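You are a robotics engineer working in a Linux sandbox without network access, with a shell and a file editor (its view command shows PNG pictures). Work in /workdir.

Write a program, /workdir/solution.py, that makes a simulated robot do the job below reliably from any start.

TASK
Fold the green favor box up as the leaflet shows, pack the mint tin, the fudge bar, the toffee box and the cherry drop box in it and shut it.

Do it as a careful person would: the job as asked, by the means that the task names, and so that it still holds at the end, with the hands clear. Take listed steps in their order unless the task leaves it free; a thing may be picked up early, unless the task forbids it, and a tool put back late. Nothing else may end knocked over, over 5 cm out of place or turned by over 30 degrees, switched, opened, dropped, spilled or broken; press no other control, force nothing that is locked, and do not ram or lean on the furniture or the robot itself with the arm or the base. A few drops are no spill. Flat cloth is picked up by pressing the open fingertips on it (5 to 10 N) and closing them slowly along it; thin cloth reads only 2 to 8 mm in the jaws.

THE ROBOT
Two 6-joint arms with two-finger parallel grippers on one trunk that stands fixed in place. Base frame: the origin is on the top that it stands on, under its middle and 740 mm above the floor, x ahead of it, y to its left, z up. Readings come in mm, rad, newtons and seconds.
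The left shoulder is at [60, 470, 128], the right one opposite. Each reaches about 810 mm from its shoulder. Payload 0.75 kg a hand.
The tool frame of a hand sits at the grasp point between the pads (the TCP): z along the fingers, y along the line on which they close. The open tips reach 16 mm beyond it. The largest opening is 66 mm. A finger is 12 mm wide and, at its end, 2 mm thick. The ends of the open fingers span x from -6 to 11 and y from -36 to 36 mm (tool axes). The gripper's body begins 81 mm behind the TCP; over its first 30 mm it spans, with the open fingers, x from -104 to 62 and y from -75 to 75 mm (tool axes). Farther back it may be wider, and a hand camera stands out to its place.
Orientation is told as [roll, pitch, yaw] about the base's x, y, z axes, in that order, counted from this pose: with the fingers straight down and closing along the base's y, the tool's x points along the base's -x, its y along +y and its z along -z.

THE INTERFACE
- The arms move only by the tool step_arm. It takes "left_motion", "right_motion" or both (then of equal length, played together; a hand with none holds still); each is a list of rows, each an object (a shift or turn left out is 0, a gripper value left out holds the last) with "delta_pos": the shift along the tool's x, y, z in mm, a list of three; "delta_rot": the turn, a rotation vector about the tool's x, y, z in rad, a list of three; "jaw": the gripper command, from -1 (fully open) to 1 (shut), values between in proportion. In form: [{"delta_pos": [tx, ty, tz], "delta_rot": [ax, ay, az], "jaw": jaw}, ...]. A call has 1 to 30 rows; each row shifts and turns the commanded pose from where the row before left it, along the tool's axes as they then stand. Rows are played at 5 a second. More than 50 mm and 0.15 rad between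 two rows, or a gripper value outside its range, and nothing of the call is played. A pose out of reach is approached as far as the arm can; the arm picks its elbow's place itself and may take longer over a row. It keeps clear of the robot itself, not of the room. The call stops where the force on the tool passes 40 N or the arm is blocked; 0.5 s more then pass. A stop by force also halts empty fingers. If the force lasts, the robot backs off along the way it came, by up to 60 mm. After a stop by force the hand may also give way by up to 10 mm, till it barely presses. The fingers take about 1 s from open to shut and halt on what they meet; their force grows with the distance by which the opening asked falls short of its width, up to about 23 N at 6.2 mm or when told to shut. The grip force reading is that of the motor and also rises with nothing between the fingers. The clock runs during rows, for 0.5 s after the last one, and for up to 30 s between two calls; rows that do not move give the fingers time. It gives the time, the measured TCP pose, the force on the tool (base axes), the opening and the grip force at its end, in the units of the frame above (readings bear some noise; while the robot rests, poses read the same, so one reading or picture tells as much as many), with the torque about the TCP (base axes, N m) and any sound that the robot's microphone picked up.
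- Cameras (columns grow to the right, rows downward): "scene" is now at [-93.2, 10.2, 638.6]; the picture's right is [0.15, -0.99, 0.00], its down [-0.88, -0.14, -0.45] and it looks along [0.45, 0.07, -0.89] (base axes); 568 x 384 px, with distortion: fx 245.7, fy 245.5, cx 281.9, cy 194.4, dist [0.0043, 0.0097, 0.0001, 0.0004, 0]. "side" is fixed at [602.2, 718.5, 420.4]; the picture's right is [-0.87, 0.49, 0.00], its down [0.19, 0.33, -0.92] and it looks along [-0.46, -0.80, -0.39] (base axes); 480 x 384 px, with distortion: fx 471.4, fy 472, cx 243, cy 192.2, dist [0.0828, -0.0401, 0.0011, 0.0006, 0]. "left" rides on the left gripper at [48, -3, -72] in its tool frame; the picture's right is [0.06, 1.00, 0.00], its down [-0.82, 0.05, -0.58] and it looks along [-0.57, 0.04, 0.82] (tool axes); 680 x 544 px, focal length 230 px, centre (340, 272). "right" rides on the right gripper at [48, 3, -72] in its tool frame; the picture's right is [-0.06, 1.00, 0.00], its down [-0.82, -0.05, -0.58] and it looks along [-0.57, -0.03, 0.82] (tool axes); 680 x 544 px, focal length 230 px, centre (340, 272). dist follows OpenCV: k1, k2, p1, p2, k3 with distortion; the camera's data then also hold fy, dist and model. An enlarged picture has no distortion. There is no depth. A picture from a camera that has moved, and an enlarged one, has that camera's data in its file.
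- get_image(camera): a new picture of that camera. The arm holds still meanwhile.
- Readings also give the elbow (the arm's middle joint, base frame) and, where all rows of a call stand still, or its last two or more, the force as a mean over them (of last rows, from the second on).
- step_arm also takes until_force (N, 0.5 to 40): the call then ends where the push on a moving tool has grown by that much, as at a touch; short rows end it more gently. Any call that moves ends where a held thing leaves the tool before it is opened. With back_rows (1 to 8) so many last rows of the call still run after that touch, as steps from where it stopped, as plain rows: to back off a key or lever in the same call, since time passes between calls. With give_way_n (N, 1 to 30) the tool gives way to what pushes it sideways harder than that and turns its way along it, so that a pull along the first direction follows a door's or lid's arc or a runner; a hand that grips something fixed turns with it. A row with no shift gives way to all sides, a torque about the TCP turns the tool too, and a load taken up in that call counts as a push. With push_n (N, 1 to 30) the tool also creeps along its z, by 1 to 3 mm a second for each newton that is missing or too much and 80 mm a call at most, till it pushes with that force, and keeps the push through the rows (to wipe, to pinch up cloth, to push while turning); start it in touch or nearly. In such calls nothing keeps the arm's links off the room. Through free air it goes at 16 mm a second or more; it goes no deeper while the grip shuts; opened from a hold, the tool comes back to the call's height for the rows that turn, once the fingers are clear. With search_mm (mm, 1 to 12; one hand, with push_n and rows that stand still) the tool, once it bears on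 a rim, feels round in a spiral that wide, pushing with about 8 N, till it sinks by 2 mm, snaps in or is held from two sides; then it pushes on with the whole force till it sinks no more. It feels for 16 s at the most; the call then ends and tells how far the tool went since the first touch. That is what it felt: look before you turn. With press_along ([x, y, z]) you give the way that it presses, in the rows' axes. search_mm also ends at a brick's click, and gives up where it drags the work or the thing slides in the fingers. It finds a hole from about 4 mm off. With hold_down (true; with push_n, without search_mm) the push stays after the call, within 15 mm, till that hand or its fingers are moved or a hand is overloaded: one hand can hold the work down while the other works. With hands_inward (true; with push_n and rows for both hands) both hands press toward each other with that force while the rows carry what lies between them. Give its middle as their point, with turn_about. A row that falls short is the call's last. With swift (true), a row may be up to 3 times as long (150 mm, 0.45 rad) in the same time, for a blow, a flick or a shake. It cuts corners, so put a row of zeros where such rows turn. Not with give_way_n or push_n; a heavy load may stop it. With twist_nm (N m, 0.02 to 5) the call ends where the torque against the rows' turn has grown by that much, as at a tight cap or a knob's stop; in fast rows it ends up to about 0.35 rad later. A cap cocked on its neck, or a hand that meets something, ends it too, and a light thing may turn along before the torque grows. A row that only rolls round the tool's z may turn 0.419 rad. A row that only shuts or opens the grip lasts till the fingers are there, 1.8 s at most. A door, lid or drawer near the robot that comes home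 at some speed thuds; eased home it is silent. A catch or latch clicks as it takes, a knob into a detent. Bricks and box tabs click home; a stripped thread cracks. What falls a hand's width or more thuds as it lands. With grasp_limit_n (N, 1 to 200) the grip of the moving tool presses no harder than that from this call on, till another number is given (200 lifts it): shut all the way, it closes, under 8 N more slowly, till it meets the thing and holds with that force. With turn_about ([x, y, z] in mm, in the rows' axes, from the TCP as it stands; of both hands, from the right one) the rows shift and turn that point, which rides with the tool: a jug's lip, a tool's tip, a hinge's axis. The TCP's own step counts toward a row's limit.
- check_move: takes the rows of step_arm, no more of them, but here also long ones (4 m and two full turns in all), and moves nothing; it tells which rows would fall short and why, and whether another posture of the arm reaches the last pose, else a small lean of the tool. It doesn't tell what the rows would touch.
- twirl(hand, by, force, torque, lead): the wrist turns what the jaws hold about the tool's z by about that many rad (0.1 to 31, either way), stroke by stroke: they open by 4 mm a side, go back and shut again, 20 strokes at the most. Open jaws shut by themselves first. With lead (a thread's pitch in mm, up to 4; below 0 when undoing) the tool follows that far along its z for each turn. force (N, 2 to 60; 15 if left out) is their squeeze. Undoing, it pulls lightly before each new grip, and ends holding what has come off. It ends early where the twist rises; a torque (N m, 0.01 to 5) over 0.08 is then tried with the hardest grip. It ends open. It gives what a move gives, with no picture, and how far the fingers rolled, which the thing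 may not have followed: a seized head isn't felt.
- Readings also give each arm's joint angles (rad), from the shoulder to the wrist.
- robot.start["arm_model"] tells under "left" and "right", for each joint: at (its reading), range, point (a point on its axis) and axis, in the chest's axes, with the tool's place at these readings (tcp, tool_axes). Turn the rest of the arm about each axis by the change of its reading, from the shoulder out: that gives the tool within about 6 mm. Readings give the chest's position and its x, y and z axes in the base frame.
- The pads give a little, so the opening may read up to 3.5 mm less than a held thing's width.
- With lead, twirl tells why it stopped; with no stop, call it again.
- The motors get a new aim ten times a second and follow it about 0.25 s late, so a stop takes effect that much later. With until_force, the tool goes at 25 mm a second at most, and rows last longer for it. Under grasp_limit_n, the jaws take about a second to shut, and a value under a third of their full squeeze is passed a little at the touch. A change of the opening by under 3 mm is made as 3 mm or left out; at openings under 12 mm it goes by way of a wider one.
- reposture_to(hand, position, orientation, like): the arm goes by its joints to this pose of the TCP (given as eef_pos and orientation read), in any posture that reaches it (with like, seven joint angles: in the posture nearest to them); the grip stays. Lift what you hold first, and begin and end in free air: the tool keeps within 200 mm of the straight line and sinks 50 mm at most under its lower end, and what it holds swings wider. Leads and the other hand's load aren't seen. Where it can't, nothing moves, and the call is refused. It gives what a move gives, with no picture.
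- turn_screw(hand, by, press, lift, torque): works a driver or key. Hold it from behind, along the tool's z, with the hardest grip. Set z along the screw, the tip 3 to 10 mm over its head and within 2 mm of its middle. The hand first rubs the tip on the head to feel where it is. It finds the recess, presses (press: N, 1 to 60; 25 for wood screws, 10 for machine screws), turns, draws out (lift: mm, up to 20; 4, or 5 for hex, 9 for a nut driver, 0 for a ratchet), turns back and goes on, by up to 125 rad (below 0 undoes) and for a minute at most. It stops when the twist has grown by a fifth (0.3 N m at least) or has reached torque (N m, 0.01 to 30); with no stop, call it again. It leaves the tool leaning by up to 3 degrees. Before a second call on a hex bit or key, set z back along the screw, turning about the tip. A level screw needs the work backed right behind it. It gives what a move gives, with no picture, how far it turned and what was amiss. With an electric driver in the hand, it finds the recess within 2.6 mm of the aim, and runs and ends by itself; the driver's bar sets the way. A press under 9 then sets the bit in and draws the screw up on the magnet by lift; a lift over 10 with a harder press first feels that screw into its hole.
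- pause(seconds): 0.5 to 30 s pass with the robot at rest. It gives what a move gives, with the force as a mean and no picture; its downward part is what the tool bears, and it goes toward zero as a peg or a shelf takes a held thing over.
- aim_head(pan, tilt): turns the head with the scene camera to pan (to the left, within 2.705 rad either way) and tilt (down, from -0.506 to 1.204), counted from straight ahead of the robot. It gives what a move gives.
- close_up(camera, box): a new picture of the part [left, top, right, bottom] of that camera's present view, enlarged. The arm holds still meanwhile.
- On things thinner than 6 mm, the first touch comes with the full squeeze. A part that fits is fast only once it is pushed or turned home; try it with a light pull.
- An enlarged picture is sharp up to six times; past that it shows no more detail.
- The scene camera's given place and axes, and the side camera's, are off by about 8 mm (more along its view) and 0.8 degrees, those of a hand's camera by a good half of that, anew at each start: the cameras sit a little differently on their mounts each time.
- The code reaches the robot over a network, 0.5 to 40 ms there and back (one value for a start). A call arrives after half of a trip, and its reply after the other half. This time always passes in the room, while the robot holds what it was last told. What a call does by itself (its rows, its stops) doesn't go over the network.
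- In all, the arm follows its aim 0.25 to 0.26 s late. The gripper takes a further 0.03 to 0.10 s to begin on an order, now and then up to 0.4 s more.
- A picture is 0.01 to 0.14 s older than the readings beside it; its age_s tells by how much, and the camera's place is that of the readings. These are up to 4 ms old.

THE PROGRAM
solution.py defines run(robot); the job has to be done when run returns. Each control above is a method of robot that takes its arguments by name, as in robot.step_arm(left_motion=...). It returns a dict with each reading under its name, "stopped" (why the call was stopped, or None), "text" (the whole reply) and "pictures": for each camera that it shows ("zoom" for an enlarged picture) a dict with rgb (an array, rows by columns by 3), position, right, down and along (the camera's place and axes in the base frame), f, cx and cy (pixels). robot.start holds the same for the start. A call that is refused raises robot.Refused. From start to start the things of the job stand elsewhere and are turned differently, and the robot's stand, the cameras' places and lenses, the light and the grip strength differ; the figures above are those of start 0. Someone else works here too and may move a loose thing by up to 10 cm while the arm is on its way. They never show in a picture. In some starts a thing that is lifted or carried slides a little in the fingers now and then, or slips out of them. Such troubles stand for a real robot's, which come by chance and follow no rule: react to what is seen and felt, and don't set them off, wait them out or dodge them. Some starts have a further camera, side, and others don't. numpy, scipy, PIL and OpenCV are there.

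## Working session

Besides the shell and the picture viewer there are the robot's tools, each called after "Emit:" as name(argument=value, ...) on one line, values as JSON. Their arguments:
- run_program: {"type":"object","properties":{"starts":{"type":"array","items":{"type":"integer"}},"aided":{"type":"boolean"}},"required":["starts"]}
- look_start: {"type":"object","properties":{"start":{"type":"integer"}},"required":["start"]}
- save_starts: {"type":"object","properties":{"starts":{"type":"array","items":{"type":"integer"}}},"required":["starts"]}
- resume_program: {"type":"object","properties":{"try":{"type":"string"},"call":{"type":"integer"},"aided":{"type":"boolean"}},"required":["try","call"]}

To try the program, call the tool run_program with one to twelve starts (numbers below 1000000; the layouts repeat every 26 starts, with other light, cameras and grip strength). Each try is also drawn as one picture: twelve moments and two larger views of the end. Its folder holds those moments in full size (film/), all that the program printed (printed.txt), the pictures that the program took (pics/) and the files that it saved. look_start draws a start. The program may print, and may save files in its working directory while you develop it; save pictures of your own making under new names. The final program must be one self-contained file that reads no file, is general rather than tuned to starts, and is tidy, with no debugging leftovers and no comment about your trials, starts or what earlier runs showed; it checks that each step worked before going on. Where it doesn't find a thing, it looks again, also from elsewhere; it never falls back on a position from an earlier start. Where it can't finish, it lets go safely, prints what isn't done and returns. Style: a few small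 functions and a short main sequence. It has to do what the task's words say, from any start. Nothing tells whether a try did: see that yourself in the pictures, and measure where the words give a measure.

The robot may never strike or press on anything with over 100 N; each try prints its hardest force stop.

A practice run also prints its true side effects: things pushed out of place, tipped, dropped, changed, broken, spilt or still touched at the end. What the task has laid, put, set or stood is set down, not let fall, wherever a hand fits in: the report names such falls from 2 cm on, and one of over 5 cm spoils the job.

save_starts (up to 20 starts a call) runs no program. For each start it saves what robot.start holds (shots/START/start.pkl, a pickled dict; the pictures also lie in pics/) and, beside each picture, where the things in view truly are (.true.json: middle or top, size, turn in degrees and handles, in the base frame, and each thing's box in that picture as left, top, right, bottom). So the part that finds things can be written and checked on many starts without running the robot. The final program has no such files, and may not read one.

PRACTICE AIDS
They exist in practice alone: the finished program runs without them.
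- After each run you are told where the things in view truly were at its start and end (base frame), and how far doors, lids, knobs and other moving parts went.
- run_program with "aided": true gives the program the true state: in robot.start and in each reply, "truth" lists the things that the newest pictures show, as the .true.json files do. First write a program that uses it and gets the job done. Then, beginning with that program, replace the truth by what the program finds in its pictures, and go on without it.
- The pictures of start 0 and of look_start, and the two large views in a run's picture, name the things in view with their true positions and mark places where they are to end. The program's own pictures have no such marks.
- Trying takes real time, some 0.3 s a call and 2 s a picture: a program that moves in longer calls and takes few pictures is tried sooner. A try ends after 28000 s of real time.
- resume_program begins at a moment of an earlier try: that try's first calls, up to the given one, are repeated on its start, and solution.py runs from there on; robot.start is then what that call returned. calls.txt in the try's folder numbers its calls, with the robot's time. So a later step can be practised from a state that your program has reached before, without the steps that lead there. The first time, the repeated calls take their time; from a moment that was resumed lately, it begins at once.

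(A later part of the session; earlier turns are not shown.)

View /workdir/tmp/v.png

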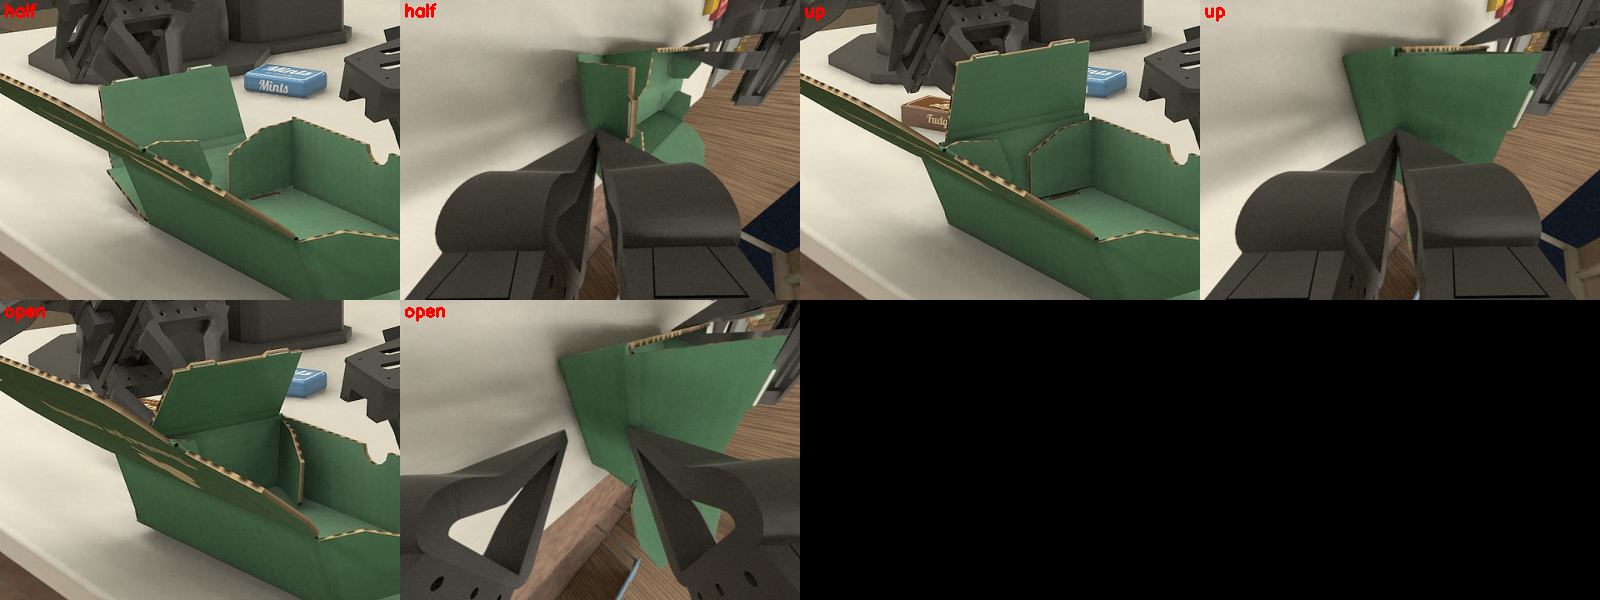

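```bash
cd /workdir; ls; ls dev; wc -l dev/*.py; ls runs | tail -8
```

```text
dev
pics
runs
shots
solution.py
start0
tmp
base0.py
cal1.py
cal2.py
col.py
dbg.py
dry.py
flat.py
fr1.py
last.sh
mk.sh
off1.py
old_p5.txt
p1_model.py
p2_see.py
p3_move.py
p4_cal.py
p5_fold.py
rect.py
tab.py
tip1.py
tip2.py
   77 dev/base0.py
   26 dev/cal1.py
   35 dev/cal2.py
   68 dev/col.py
   86 dev/dbg.py
   32 dev/dry.py
   61 dev/flat.py
   20 dev/fr1.py
   23 dev/off1.py
  198 dev/p1_model.py
  226 dev/p2_see.py
  164 dev/p3_move.py
   36 dev/p4_cal.py
  205 dev/p5_fold.py
   20 dev/rect.py
   12 dev/tab.py
   18 dev/tip1.py
   60 dev/tip2.py
 1367 total
016_start24
017_start24
018_start24
019_start24
020_start24
021_start24
022_start24
023_start24
```

```bash
cd /workdir/dev; cat p1_model.py p2_see.py
```

```text
"""Folds the green favor box as its leaflet shows, packs the four sweets in it and shuts it.

Lengths are in mm and angles in degrees, but for joints. The box frame has its origin on the
table under the middle of the floor, x toward the front wall, y along it and z up.
"""
import cv2
import numpy as np
from scipy.ndimage import gaussian_filter, map_coordinates
from scipy.spatial.transform import Rotation

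X, Y, Z = np.eye(3)


class Failed(Exception):
    """A step did not work."""


# ---------------------------------------------------------------- poses

def unit(v):
    return np.asarray(v, float) / np.linalg.norm(v)


def pose(place=(0, 0, 0), axes=np.eye(3)):
    T = np.eye(4)
    T[:3, :3], T[:3, 3] = axes, place
    return T


def turn(axis, degrees, about=(0, 0, 0)):
    R = cv2.Rodrigues(np.radians(degrees) * np.asarray(axis, float))[0]
    return pose(about - R @ about, R)


def nudge(six):
    """The pose of a small shift and a rotation vector."""
    return pose(six[:3]) @ turn(six[3:], 1)


def apply(T, points):
    return np.asarray(points, float) @ T[:3, :3].T + T[:3, 3]


def rotvec(R):
    return Rotation.from_matrix(R[:3, :3]).as_rotvec()


def between(A, B, share):
    R = A[:3, :3] @ cv2.Rodrigues(share * rotvec(A[:3, :3].T @ B[:3, :3]))[0]
    return pose(A[:3, 3] + share * (B[:3, 3] - A[:3, 3]), R)


# ---------------------------------------------------------------- the box

CARD = 3.0
FLOOR_X, FLOOR_Y, WALL, LID = 54.0, 93.2, 53.3, 104.0


def blank():
    """Each panel's parent, a point and the axis of its crease, and its outline on the flat blank."""
    def both(half):
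        return half + [(x, -y) for x, y in half[::-1]]

    panels = {
        'floor': (None, (0, 0), Z, both([(54, 93.2), (-54, 93.2)])),
        'front': ('floor', (54, 0), -Y, both([(97, 3), (107.4, 11), (107.4, 90.2), (54, 90.2)])),
        'back': ('floor', (-54, 0), Y, both([(-54, 90.2), (-107.4, 90.2)])),
        'lid': ('back', (-107.4, 0), Y, both([(-107.4, 82), (-211.4, 82)])),
        'tuck': ('lid', (-211.4, 0), Y, both([(-211.4, 76.7), (-236, 76.7), (-246, 73.5), (-254.5, 65), (-257.5, 54)])),
    }
    ear = [(57.6, 90), (57.6, 134.6), (61.4, 139.1), (89.5, 139.1), (103.5, 114), (105.6, 90)]
    wing = [(-110, 82), (-110, 86), (-114.7, 96), (-121, 103.4), (-129, 110), (-140, 117.4), (-153.5, 125),
            (-189, 125), (-204.2, 82)]
    for side, mark in ((1, '+'), (-1, '-')):
        for name, parent, crease, outline in (
                ('front ear', 'front', 90, ear),
                ('back ear', 'back', 90, [(-x, y) for x, y in ear]),
                ('outer', 'floor', 93.2, [(55.5, 93.2), (55.5, 146.2), (-55.5, 146.2), (-55.5, 93.2)]),
                ('top', 'outer' + mark, 146.2, [(51.5, 146.2), (51.2, 153.2), (-51.2, 153.2), (-51.5, 146.2)]),
                ('inner', 'top' + mark, 153.2, [(51.2, 153.2), (48.6, 203.4), (-48.6, 203.4), (-51.2, 153.2)]),
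                ('wing', 'lid', 82, wing)):
            panels[name + mark] = (parent, (0, side * crease), side * X, [(x, side * y) for x, y in outline])
    return panels


PANELS = blank()
NAMES = list(PANELS)
SLOTS = [[(a * x, b * y) for x, y in ((17.6, 84.2), (39.6, 84.2), (39.6, 88.6), (17.6, 88.6))]
         for a in (1, -1) for b in (1, -1)]


def panel_poses(angles):
    """How each panel has moved from the flat blank, in the box frame, at these fold angles."""
    poses = {'floor': np.eye(4)}
    for name in NAMES[1:]:
        parent, point, axis, _ = PANELS[name]
        poses[name] = poses[parent] @ turn(axis, angles.get(name, 0), np.array([*point, CARD / 2]))
    return poses


def inside(outline, point):
    return cv2.pointPolygonTest(np.float32(outline), (float(point[0]), float(point[1])), False) > 0


def edge_samples():
    """Points along the cut edges: panel number, place on the blank, outward normal, and whether
    a neighbour lies against that edge while the blank is flat."""
    rows = []
    outlines = [(k, PANELS[name][3], 1) for k, name in enumerate(NAMES) if k] + [(0, slot, -1) for slot in SLOTS]
    for k, outline, outward in outlines:
        corners = np.array(outline, float)
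        for a, b in zip(corners, np.roll(corners, -1, 0)):
            length = np.linalg.norm(b - a)
            normal = np.array([b[1] - a[1], a[0] - b[0]]) / length
            normal *= -outward if inside(outline, (a + b) / 2 + 0.3 * normal) else outward
            for along in np.linspace(2, length - 2, int(length / 3)) if length > 6 else ():
                point = a + (b - a) * along / length
                near = [reach for reach in (0.5, 4) if k and any(inside(p[3], point + reach * normal)
                                                                 for p in PANELS.values())]
                if 0.5 not in near:
                    rows.append((k, *point, *normal, bool(near)))
    rows = np.array(rows)
    flat = np.zeros((len(rows), 1))
    return rows[:, 0].astype(int), np.c_[rows[:, 1:3], flat + CARD / 2], np.c_[rows[:, 3:5], flat], rows[:, 5] > 0


EDGE_PANEL, EDGE_POINT, EDGE_NORMAL, EDGE_SLIT = edge_samples()
PANEL_MAP = np.full((480, 560), -1, np.int32)
for number, panel in enumerate(PANELS.values()):
    cv2.fillPoly(PANEL_MAP, [np.int32(np.round(np.array(panel[3]) + (280, 240)))], number)


def hidden(points, own, eye, poses):
    """Which of the points some other panel hides from the eye."""
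    covered = np.zeros(len(points), bool)
    for k, T in enumerate(poses):
        a, b = apply(np.linalg.inv(T), eye), apply(np.linalg.inv(T), points)
        share = (CARD / 2 - a[2]) / (b[:, 2] - a[2] + 1e-9)
        hit = a + share[:, None] * (b - a)
        column, row = np.clip(hit[:, :2] + (280.5, 240.5), 0, (559, 479)).astype(int).T
        covered |= (share > 0) & (share < 1) & (PANEL_MAP[row, column] == k) & (own != k)
    return covered


# ---------------------------------------------------------------- the arms

HANDS = ('left', 'right')
SIDE = {'left': 1, 'right': -1}
JOINTS = [0, 1, 3, 4, 5, 6]
FINGERTIP = pose((3.5, 0, 16.4))
# The outline of a finger's end as its camera sees it: outer edge, end, inner edge (fingertip frame, shut).
FINGER_END = np.array([(9.6, 2.1, -15.6), (5.1, 0, -0.6), (-5.05, 0, -0.6), (-9.55, 1.0, -15.6)])
OPEN = 66.0


def read_tool(reply, hand):
    axes = Rotation.from_euler('xyz', reply[hand + '_orientation']).as_matrix() @ np.diag([-1.0, 1, -1])
    return pose(reply[hand + '_eef_pos'], axes)


class Chain:
    """An arm's kinematics as its motors see them."""

    def __init__(self, start, hand):
        model, chest = start['arm_model'][hand], np.array(start['chest position'])
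        self.rest, self.range = np.array(model['at'])[JOINTS], np.array(model['range'])[JOINTS]
        self.points = np.array(model['point'])[JOINTS] + chest
        self.axes = np.array([unit(model['axis'][j]) for j in JOINTS])
        self.tool = pose(model['tcp'] + chest, Rotation.from_matrix(np.transpose(model['tool_axes'])).as_matrix())

    def links(self, q):
        T, moved = np.eye(4), []
        for axis, point, angle in zip(self.axes, self.points, np.degrees(q - self.rest)):
            T = T @ turn(axis, angle, point)
            moved.append(T)
        return np.array(moved)

    def forward(self, q):
        return self.links(q)[-1] @ self.tool

    def jacobian(self, q):
        links = self.links(q)
        axes = np.einsum('jab,jb->ja', links[:, :3, :3], self.axes)
        points = np.einsum('jab,jb->ja', links[:, :3, :3], self.points) + links[:, :3, 3]
        return np.vstack([np.cross(axes, (links[-1] @ self.tool)[:3, 3] - points).T, axes.T])

    def solve(self, goal, q, forward=None):
        """The joint angles next to q at which forward gives the goal, and by how much that is missed."""
        forward, scale = forward or self.forward, np.array([1, 1, 1, 200, 200, 200])
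        for _ in range(60):
            T = forward(q)
            error = np.r_[goal[:3, 3] - T[:3, 3], rotvec(goal[:3, :3] @ T[:3, :3].T)] * scale
            if np.abs(error).max() < 0.02:
                break
            J = self.jacobian(q) * scale[:, None]
            step = np.linalg.solve(J.T @ J + 4 * np.eye(6), J.T @ error)
            q = q + step * min(1, 0.3 / np.abs(step).max())
        return q, np.abs(error).max()


# ---------------------------------------------------------------- seeing

class Picture:
    def __init__(self, data):
        self.rgb, self.focal = data['rgb'], data['f']
        self.centre = np.array([data['cx'], data['cy']]) - 0.5
        if 'dist' in data:
            lens = np.array([[self.focal, 0, self.centre[0]], [0, data['fy'], self.centre[1]], [0, 0, 1]])
            self.rgb = cv2.undistort(self.rgb, lens, np.array(data['dist'], float))
        axes = Rotation.from_matrix(np.c_[data['right'], data['down'], data['along']]).as_matrix()
        self.told = pose(data['position'], axes)
        colour = self.rgb.astype(np.float32)
        self.green = colour[..., 1] - colour[..., 0]
        self.light = colour.max(2)

    def project(self, camera, points):
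        seen = (points - camera[:3, 3]) @ camera[:3, :3]
        return seen[..., :2] / np.maximum(seen[..., 2:], 1e-3) * self.focal + self.centre


def sample(image, pixels, outside=np.nan):
    return map_coordinates(image, [pixels[..., 1], pixels[..., 0]], order=1, cval=outside)


def normals(pixels, along, outward):
    """Unit normals in the picture of edges through pixels and along, pointing to outward's side."""
    normal = (along - pixels)[:, ::-1] * (1, -1)
    normal *= np.sign((normal * (outward - pixels)).sum(1))[:, None]
    return normal / (np.linalg.norm(normal, axis=1)[:, None] + 1e-9)


def steepest_fall(image, pixels, normal, reach):
    """How far along each normal the image falls most steeply, and how steeply per pixel."""
    steps = np.arange(-reach - 1, reach + 1.01, 0.5)
    profile = sample(gaussian_filter(image, max(0.7, reach / 10)), pixels[:, None] + normal[:, None] * steps[:, None])
    fall = np.nan_to_num(profile[:, :-2] - profile[:, 2:])
    k = (fall * np.exp(-0.5 * (steps[1:-1] / reach) ** 2))[:, 1:-1].argmax(1) + 1
    before, peak, after = (fall[np.arange(len(k)), k + d] for d in (-1, 0, 1))
    shift = np.clip(0.5 * (before - after) / np.minimum(before - 2 * peak + after, -1e-6), -1, 1)
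    return steps[k + 1] + 0.5 * shift, peak * (peak >= np.maximum(before, after))


class Belief:
    """A Kalman filter over the errors of the arms and the cameras, the box's pose and its fold angles."""

    def __init__(self, chains):
        spreads = {'scene': [6, 6, 6, 0.6, 0.6, 0.6], 'box': [0.01] * 6, 'folds': [0.01] * (len(NAMES) - 1),
                   'jitter': [0.01] * 6}
        for hand in HANDS:
            spreads.update({hand + ' joints': [1, 0.7, 0.7, 3, 3, 4], hand + ' base': [2, 2, 2, 0.4, 0.4, 0.4],
                            hand + ' tip': [1, 0.7, 1], hand + ' camera': [4, 4, 4, 0.4, 0.4, 0.4]})
        ends = np.cumsum([len(s) for s in spreads.values()])
        self.index = {key: np.arange(end - len(s), end) for (key, s), end in zip(spreads.items(), ends)}
        self.index.update({name: self.index['folds'][k:k + 1] for k, name in enumerate(NAMES[1:])})
        self.x = np.zeros(ends[-1])
        self.P = np.diag(np.concatenate(list(spreads.values())) ** 2.0)
        self.chains = chains

    def __getitem__(self, key):
        return self.x[self.index[key]]

    def reset(self, key, spread, value=None):
        """Forgets what is known of these numbers, down to the given spread."""
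        i = self.index[key]
        self.P[i, :] = self.P[:, i] = 0
        self.P[i, i] = np.square(spread)
        if value is not None:
            self.x[i] = value

    def angles(self):
        return dict(zip(NAMES[1:], self['folds']))

    def box(self):
        x, y, z, roll, pitch, yaw = self['box']
        return pose((x, y, z)) @ turn(Z, yaw) @ turn((roll, pitch, 0), 1)

    def panels(self):
        return self.box() @ np.array(list(panel_poses(self.angles()).values()))

    def fingertip(self, hand, q):
        """The true pose of the middle between the fingers' ends at these motor angles."""
        chain = self.chains[hand]
        shoulder = pose(chain.points[1])
        tool = chain.forward(q + np.radians(self[hand + ' joints']))
        return (shoulder @ nudge(self[hand + ' base']) @ np.linalg.inv(shoulder) @ tool @ FINGERTIP
                @ pose(self[hand + ' tip']))

    def slopes(self, function, keys):
        """The derivatives of a function of the state, by the state's numbers under these keys."""
        value = function()
        slopes = np.zeros(value.shape + self.x.shape)
        for i in np.concatenate([self.index[key] for key in keys]):
            self.x[i] += 0.01
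            slopes[..., i] = (function() - value) / 0.01
            self.x[i] -= 0.01
        return slopes

    def fit(self, measure, reaches):
        """Updates the state from edges sought over ever shorter reaches (pixels); gives the share that fit.
        measure(reach) gives each edge's offset, its derivatives, and the number of edges sought."""
        start, knowledge = self.x.copy(), np.linalg.inv(self.P)
        for reach in reaches:
            offset, slopes, sought = measure(reach)
            step, trust = np.zeros_like(self.x), np.ones(len(offset))
            for _ in range(6):
                weighted = slopes.T * trust / max(1.5, reach / 2) ** 2
                total = knowledge + weighted @ slopes
                step = np.linalg.solve(total, weighted @ offset - knowledge @ (self.x - start))
                trust = 1 / (1 + ((offset - slopes @ step) / max(0.8, reach / 4)) ** 2) ** 2
            self.x += step
        self.P = np.linalg.inv(total)
        return (np.abs(offset - slopes @ step) < 1.2).sum() / max(sought, 1)


class View:
    """A picture, and where its camera truly was as far as the belief knows."""

    def __init__(self, belief, data, arm=None):
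        self.belief, self.picture, self.arm = belief, Picture(data), arm
        self.keys = ['scene', 'jitter']
        if arm:
            self.q, self.gap = arm.q.copy(), arm.gap
            self.keys = [arm.hand + part for part in (' joints', ' base', ' tip', ' camera')] + ['jitter']

    def mount(self):
        return self.arm.mount @ nudge(self.belief[self.arm.hand + ' camera'])

    def camera(self):
        if self.arm:
            camera = self.belief.fingertip(self.arm.hand, self.q) @ self.mount()
        else:
            camera = self.picture.told @ nudge(self.belief['scene'])
        return camera @ nudge(self.belief['jitter'])

    def outline(self):
        """The box's cut edges in sight: their numbers, a function for their pixels, and their normals."""
        poses, camera = self.belief.panels(), self.camera()
        T = poses[EDGE_PANEL]
        middle = np.einsum('nab,nb->na', T[:, :3, :3], EDGE_POINT) + T[:, :3, 3]
        sight = camera[:3, 3] - middle
        facing = (sight * T[:, :3, 2]).sum(1) / np.linalg.norm(sight, axis=1)
        on_face = EDGE_POINT + np.outer(np.sign(facing) * CARD / 2, Z)

        def pixels(which, shift=0):
            moved = self.belief.panels()[EDGE_PANEL[which]]
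            points = np.einsum('nab,nb->na', moved[:, :3, :3], (on_face + shift)[which]) + moved[:, :3, 3]
            return self.picture.project(self.camera(), points)

        every = np.arange(len(middle))
        inward = middle + T[:, :3, 2] * (np.sign(facing) * CARD / 2)[:, None] \
            - np.einsum('nab,nb->na', T[:, :3, :3], EDGE_NORMAL)
        shown = (np.abs(facing) > 0.15) & (-sight @ camera[:3, 2] > 20) & ~hidden(inward, EDGE_PANEL, camera[:3, 3], poses)
        shown &= np.isfinite(sample(self.picture.green, pixels(every))) & ~(EDGE_SLIT & (middle[:, 2] < 8))
        which = every[shown]
        normal = normals(pixels(which), pixels(which, np.cross(EDGE_NORMAL, Z)), pixels(which, EDGE_NORMAL))
        return which, lambda: pixels(which), normal

    def box_edges(self, reach):
        picture = self.picture
        which, locate, normal = self.outline()
        pixels = locate()
        offset, fall = steepest_fall(picture.green, pixels, normal, reach)
        found = pixels + normal * offset[:, None]
        on_card = sample(picture.green, found - 2.5 * normal, 0) > 12
        good = on_card & (fall > 5 / max(1, reach / 7))
        if reach > 4:
            good &= sample(picture.light, found + 5 * normal, 0) > 75
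        slopes = self.belief.slopes(lambda: (locate() * normal).sum(1), self.keys + ['box', 'folds'])
        self.shown = (which, pixels, found, good)
        return offset[good], slopes[good], (sample(picture.green, pixels - 2.5 * normal, 0) > 12).sum()

    def finger_edges(self, reach):
        share = np.linspace(0.15, 0.85, 12)[:, None, None]
        points = (FINGER_END[:-1] + share * np.diff(FINGER_END, axis=0)).reshape(-1, 3) + (0, self.gap / 2, 0)
        along = np.tile(np.diff(FINGER_END, axis=0), (12, 1)) / 20
        outward = np.tile([(1, 0, 0), (0, -1, 0), (0, -1, 0)], (12, 1))
        points, along, outward = (np.vstack([a, a * (1, -1, 1)]) for a in (points, along, outward))

        def locate(shift=0):
            return self.picture.project(self.mount(), points + shift)

        normal = normals(locate(), locate(along), locate(outward))
        offset, fall = steepest_fall(-np.sqrt(self.picture.light), locate(), normal, reach)
        good = fall > 0.4 / max(1, reach / 7)
        slopes = self.belief.slopes(lambda: (locate() * normal).sum(1), [self.arm.hand + ' camera'])
        return 2 * offset[good], 2 * slopes[good], len(points)

    def fit_box(self, reaches):
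        self.belief.reset('jitter', [0.4, 0.4, 0.4, 0.15, 0.15, 0.15] if self.arm else [0.2] * 3 + [0.02] * 3, 0)
        share = self.belief.fit(self.box_edges, reaches)
        return share

    def on_plane(self, pixels, height):
        camera, picture = self.camera(), self.picture
        rays = np.c_[(pixels - picture.centre) / picture.focal, np.ones(len(pixels))] @ camera[:3, :3].T
        return camera[:3, 3] + rays * ((height - camera[2, 3]) / rays[:, 2])[:, None]

    def from_above(self, image, frame, size, step):
        """The image laid onto the plane z = 0 of a frame: rows run along its x, columns along its y."""
        x, y = np.meshgrid(*(np.arange(-s, s + step / 2, step) for s in size), indexing='ij')
        pixels = self.picture.project(self.camera(), apply(frame, np.stack([x, y, 0 * x], -1))).astype(np.float32)
        return cv2.remap(image, pixels[..., 0], pixels[..., 1], cv2.INTER_LINEAR)


def find_blank(view):
    """Where the flat blank lies (x, y, yaw), from its green shape, and how well that matches."""
    green = np.float32(view.picture.green > 0.13 * view.picture.light + 4)
    table = view.from_above(green, pose((200, 0, CARD)), (520, 580), 4)
    best = (0, None)
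    for yaw in np.arange(-70, 71, 2):
        turned = cv2.getRotationMatrix2D((280, 240), -yaw, 0.25) + ((0, 0, -208), (0, 0, -168))
        shape = cv2.warpAffine(np.float32(PANEL_MAP >= 0), turned, (145, 145)).T
        _, score, _, (column, row) = cv2.minMaxLoc(cv2.matchTemplate(table, shape, cv2.TM_CCOEFF_NORMED))
        if score > best[0]:
            best = (score, (4 * (row + 72) - 320, 4 * (column + 72) - 580, yaw))
    return best


def find_far_edge(view):
    """How far ahead the table ends."""
    blue = np.float32(view.picture.rgb[..., 2])
    table = view.from_above(blue, pose((380, 0, 0)), (180, 420), 2)
    fall = np.median((table[:-4] - table[4:]) / (table[:-4] + table[4:] + 1), axis=1)
    return 204 + 2 * fall.argmax()
```

```bash
cd /workdir/dev; cat p3_move.py p4_cal.py
```

```text
# ---------------------------------------------------------------- moving

STIFFNESS = np.array([60, 265, 227, 78, 37, 10.4])
FRICTION = np.array([4, 16, 10, 4, 5, 4]) * 1e-3


def grasp(tip, bearing, lean, roll=0):
    """A pose of the fingertips. The hand leans from upright toward a bearing. At roll 0 the fingers close
    across that bearing, with the camera underneath."""
    return pose(tip) @ turn(Z, bearing) @ turn(Y, lean) @ turn(Z, roll) @ turn(X, 180)


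class Arm:
    """Plans in true poses of the fingertips and leads the soft joints by what their friction holds back."""

    def __init__(self, start, hand, belief):
        self.hand, self.side, self.belief, self.chain = hand, SIDE[hand], belief, belief.chains[hand]
        self.mount = np.linalg.inv(read_tool(start, hand) @ FINGERTIP) @ Picture(start['pictures'][hand]).told
        self.read(start)
        self.let_be()

    def read(self, reply):
        rough = np.array(reply[self.hand + '_joint angles'])[JOINTS]
        self.q = self.chain.solve(read_tool(reply, self.hand), rough)[0]
        self.gap = reply[self.hand + '_finger_gap']

    def let_be(self):
        """Takes the measured pose as the commanded one, as the robot does at the start and after a stop."""
        self.aim, self.command = self.q.copy(), self.chain.forward(self.q)
        self.heading, self.bias, self.push = np.zeros(6), np.zeros(6), np.zeros(3)

    def tip(self, q=None):
        return self.belief.fingertip(self.hand, self.q if q is None else q)

    @property
    def goal(self):
        return self.tip(self.aim)

    @property
    def facing(self):
        """The sign of the box's y on this arm's side."""
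        return self.side if self.belief.box()[0, 0] > 0 else -self.side

    def at(self, tip, bearing, lean, roll=0, lower=0):
        """A grasp in the box frame, told as for the left hand and mirrored for the right. With the gap
        between the fingers given as lower, the point is that of the lower finger."""
        s = self.facing
        return self.belief.box() @ grasp(np.multiply(tip, (1, s, 1)), s * bearing, lean, s * roll) \
            @ pose((0, -s * np.sign(roll) * lower / 2, 0))

    def joints_for(self, goal, q):
        q, miss = self.chain.solve(goal, q, self.tip)
        if miss > 1 or (q < self.chain.range[:, 0] + 0.02).any() or (q > self.chain.range[:, 1] - 0.02).any():
            raise Failed(f'the {self.hand} hand cannot reach {np.round(goal[:3, 3])} {q} {miss}')
        return q

    def posture_for(self, goal):
        """The joint angles for a goal with the forearm turned least."""
        found = []
        for bend, roll in ((1, 0), (1, 2), (1, -2), (-1, 0), (-1, 2), (-1, -2)):
            try:
                found.append(self.joints_for(goal, np.r_[self.chain.rest[:3], 0, bend, roll]))
            except Failed:
                pass
        if not found:
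            raise Failed(f'the {self.hand} hand cannot reach {np.round(goal[:3, 3])}')
        return min(found, key=lambda q: abs(q[3]) + (q[4] < 0))

    def row(self, q, push):
        """The row that takes the joints to q, with the fingertips pushing with a force (N) on what they touch."""
        self.heading = np.clip(self.heading + (q - self.aim) / 1e-3, -1, 1)
        self.bias *= np.exp(-np.abs(q - self.aim) / 0.04)
        self.aim, self.push = q, push
        strain = self.chain.jacobian(q)[:3].T @ push / 1000 / STIFFNESS
        self.heading = np.clip(self.heading + 0.3 * strain / FRICTION, -1, 1)
        lag = FRICTION * self.heading
        reach = np.hypot(*(apply(self.chain.forward(q), (0, 0, -100)) - self.chain.points[1])[:2])
        lag[1] += (reach - 330) * (2.2e-5 * self.heading[1] - 5.5e-5)
        command = self.chain.forward(q + lag + self.bias + strain)
        step = np.linalg.inv(self.command) @ command
        self.command = command
        return {'delta_pos': step[:3, 3].tolist(), 'delta_rot': rotvec(step).tolist()}


class Rig:
    def __init__(self, robot):
        self.robot, self.reply = robot, robot.start
        self.belief = Belief({hand: Chain(robot.start, hand) for hand in HANDS})
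        self.arms = self.left, self.right = [Arm(robot.start, hand, self.belief) for hand in HANDS]
        self.scene = Picture(robot.start['pictures']['scene'])

    def play(self, rows, gap=None):
        for arm in gap or ():
            rows[arm][0]['jaw'] = 1 - 2 * gap[arm] / OPEN
        for first in range(0, len(next(iter(rows.values()))), 30):
            self.reply = self.robot.step_arm(**{arm.hand + '_motion': r[first:first + 30] for arm, r in rows.items()})
            for arm in self.arms:
                arm.read(self.reply)
            if self.reply['stopped']:
                for arm in rows:
                    arm.let_be()
                raise Failed('a move was stopped: ' + str(self.reply['stopped']))

    def move(self, paths, speed=120, gap=None, push=None):
        """Leads each arm through its list of poses, at a speed in mm/s. The fingers go to their gap at
        once; the push (N, per arm) is reached by the end of the first stretch."""
        plans = {arm: [(arm.aim, arm.push)] for arm in paths}
        for goals in zip(*paths.values()):
            starts = [arm.tip(plan[-1][0]) for arm, plan in plans.items()]
            pushes = [(plan[-1][1], np.array((push or {}).get(arm, (0, 0, 0)), float)) for arm, plan in plans.items()]
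            span = max(max(np.linalg.norm(b[:3, 3] - a[:3, 3]) * 5 / speed,
                           np.linalg.norm(rotvec(a.T @ b)) / min(0.09, speed / 700), np.linalg.norm(g - f) / 2.5)
                       for a, b, (f, g) in zip(starts, goals, pushes))
            count = max(1, int(np.ceil(span - 0.1)))
            for share in np.arange(1, count + 1) / count:
                for (arm, plan), a, b, (f, g) in zip(plans.items(), starts, goals, pushes):
                    plan.append((arm.joints_for(between(a, b, share), plan[-1][0]), f + share * (g - f)))
        self.play({arm: [arm.row(*step) for step in plan[1:]] for arm, plan in plans.items()}, gap)

    def swing(self, goals, gap=None):
        """Takes arms by their joints to poses in free air."""
        ways = {arm: np.linspace(arm.aim, arm.posture_for(goal), 41) for arm, goal in goals.items()}
        steps = [np.linalg.inv(arm.tip(p)) @ arm.tip(q) for arm, way in ways.items() for p, q in zip(way, way[1:])]
        count = int(np.ceil(40 * max(max(np.linalg.norm(T[:3, 3]) / 30, np.linalg.norm(rotvec(T)) / 0.1)
                                     for T in steps)))
        count = max(count, *(int(np.abs(way[-1] - way[0]).max() / 0.14) + 1 for way in ways.values()))
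        self.play({arm: [arm.row(q, np.zeros(3)) for q in np.linspace(way[0], way[-1], count + 1)[1:]]
                   for arm, way in ways.items()}, gap)

    def settle(self, *arms, within=0.7):
        """Corrects the commands of hands in free air till they stand at their goals."""
        for _ in range(5):
            off = [arm for arm in arms if np.linalg.norm((arm.tip() - arm.goal)[:3, 3]) > within]
            if not off:
                return
            for arm in off:
                error = arm.aim - arm.q
                matters = np.linalg.norm(arm.chain.jacobian(arm.q)[:3], axis=0) * np.abs(error) > within / 2
                back = matters & (error * arm.heading < 0)
                arm.heading = np.where(back, np.sign(error), arm.heading)
                arm.bias = np.where(back, -0.35 * FRICTION * arm.heading, arm.bias + 0.9 * error * matters)
            self.play({arm: [arm.row(arm.aim, arm.push)] for arm in off})

    def grip(self, gaps):
        self.play({arm: [{}] for arm in gaps}, gaps)

    def wait(self, seconds):
        self.reply = self.robot.pause(seconds=seconds)
        for arm in self.arms:
            arm.read(self.reply)

    def hand_view(self, arm):
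        return View(self.belief, self.robot.get_image(camera=arm.hand)['pictures'][arm.hand], arm)

    def scene_view(self, points=None):
        """The head's picture, enlarged to the part that shows the points if any are given."""
        if points is None:
            return View(self.belief, self.robot.get_image(camera='scene')['pictures']['scene'])
        pixels = self.scene.project(self.scene.told @ nudge(self.belief['scene']), np.array(points, float))
        size = np.array(self.scene.rgb.shape[1::-1])
        box = np.r_[np.clip(pixels.min(0) - 6, 0, size - 20), np.clip(pixels.max(0) + 6, 20, size)]
        return View(self.belief, self.robot.close_up(camera='scene', box=box.tolist())['pictures']['zoom'])


# ---------------------------------------------------------------- getting ready

def hand(arm, tip, out=0, ahead=0, roll=0):
    """A pose of the fingertips. Upright, the fingers point down and close along x, with the camera on the
    arm's own side. The hand is rolled about the fingers, then leant out to that side and ahead to +x."""
    upright = pose(axes=np.c_[arm.side * Y, arm.side * X, -Z])
    return pose(tip) @ turn(Y, ahead) @ turn(X, -arm.side * out) @ turn(Z, arm.side * roll) @ upright


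def place_blank(rig):
    view = rig.scene_view()
    match, place = find_blank(view)
    if match < 0.6:
        raise Failed('the flat box is not in sight')
    rig.belief.reset('box', [20, 20, 0.01, 0.01, 0.01, 5], [place[0], place[1], 0, 0, 0, place[2]])
    view.fit_box((6, 4, 3, 2))


def calibrate(rig):
    """Learns where the fingertips and the cameras truly are, from views of the flat blank."""
    stances = (((250, 190, 150), 20, 0, 20), ((300, 170, 110), 30, 25, 60), ((290, 130, 70), 10, 10, 95),
               ((230, 150, 70), 50, 0, 0), ((200, 150, 90), 25, -15, -70), ((230, 130, 110), 20, 0, 0))
    for k, ((x, y, z), *lean) in enumerate(stances):
        rig.move({arm: [hand(arm, (x, arm.side * y, z), *lean)] for arm in rig.arms})
        if k == 0:
            place_blank(rig)
        for arm in rig.arms:
            view = rig.hand_view(arm)
            fingers = rig.belief.fit(view.finger_edges, (20, 12, 6, 3, 2) if k == 0 else (4, 2)) if k < 3 else 1
            before = arm.tip()
            share = view.fit_box((40, 30, 20, 12, 8, 5, 3, 2) if k < 3 else (12, 6, 3, 2))
            log('cal', k, arm.hand, round(fingers, 2), round(share, 2), (arm.tip() - before)[:3, 3])
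    share = rig.scene_view(apply(rig.belief.box(), EDGE_POINT)).fit_box((8, 4, 2))
    log('scene', share, rig.belief['box'])
```

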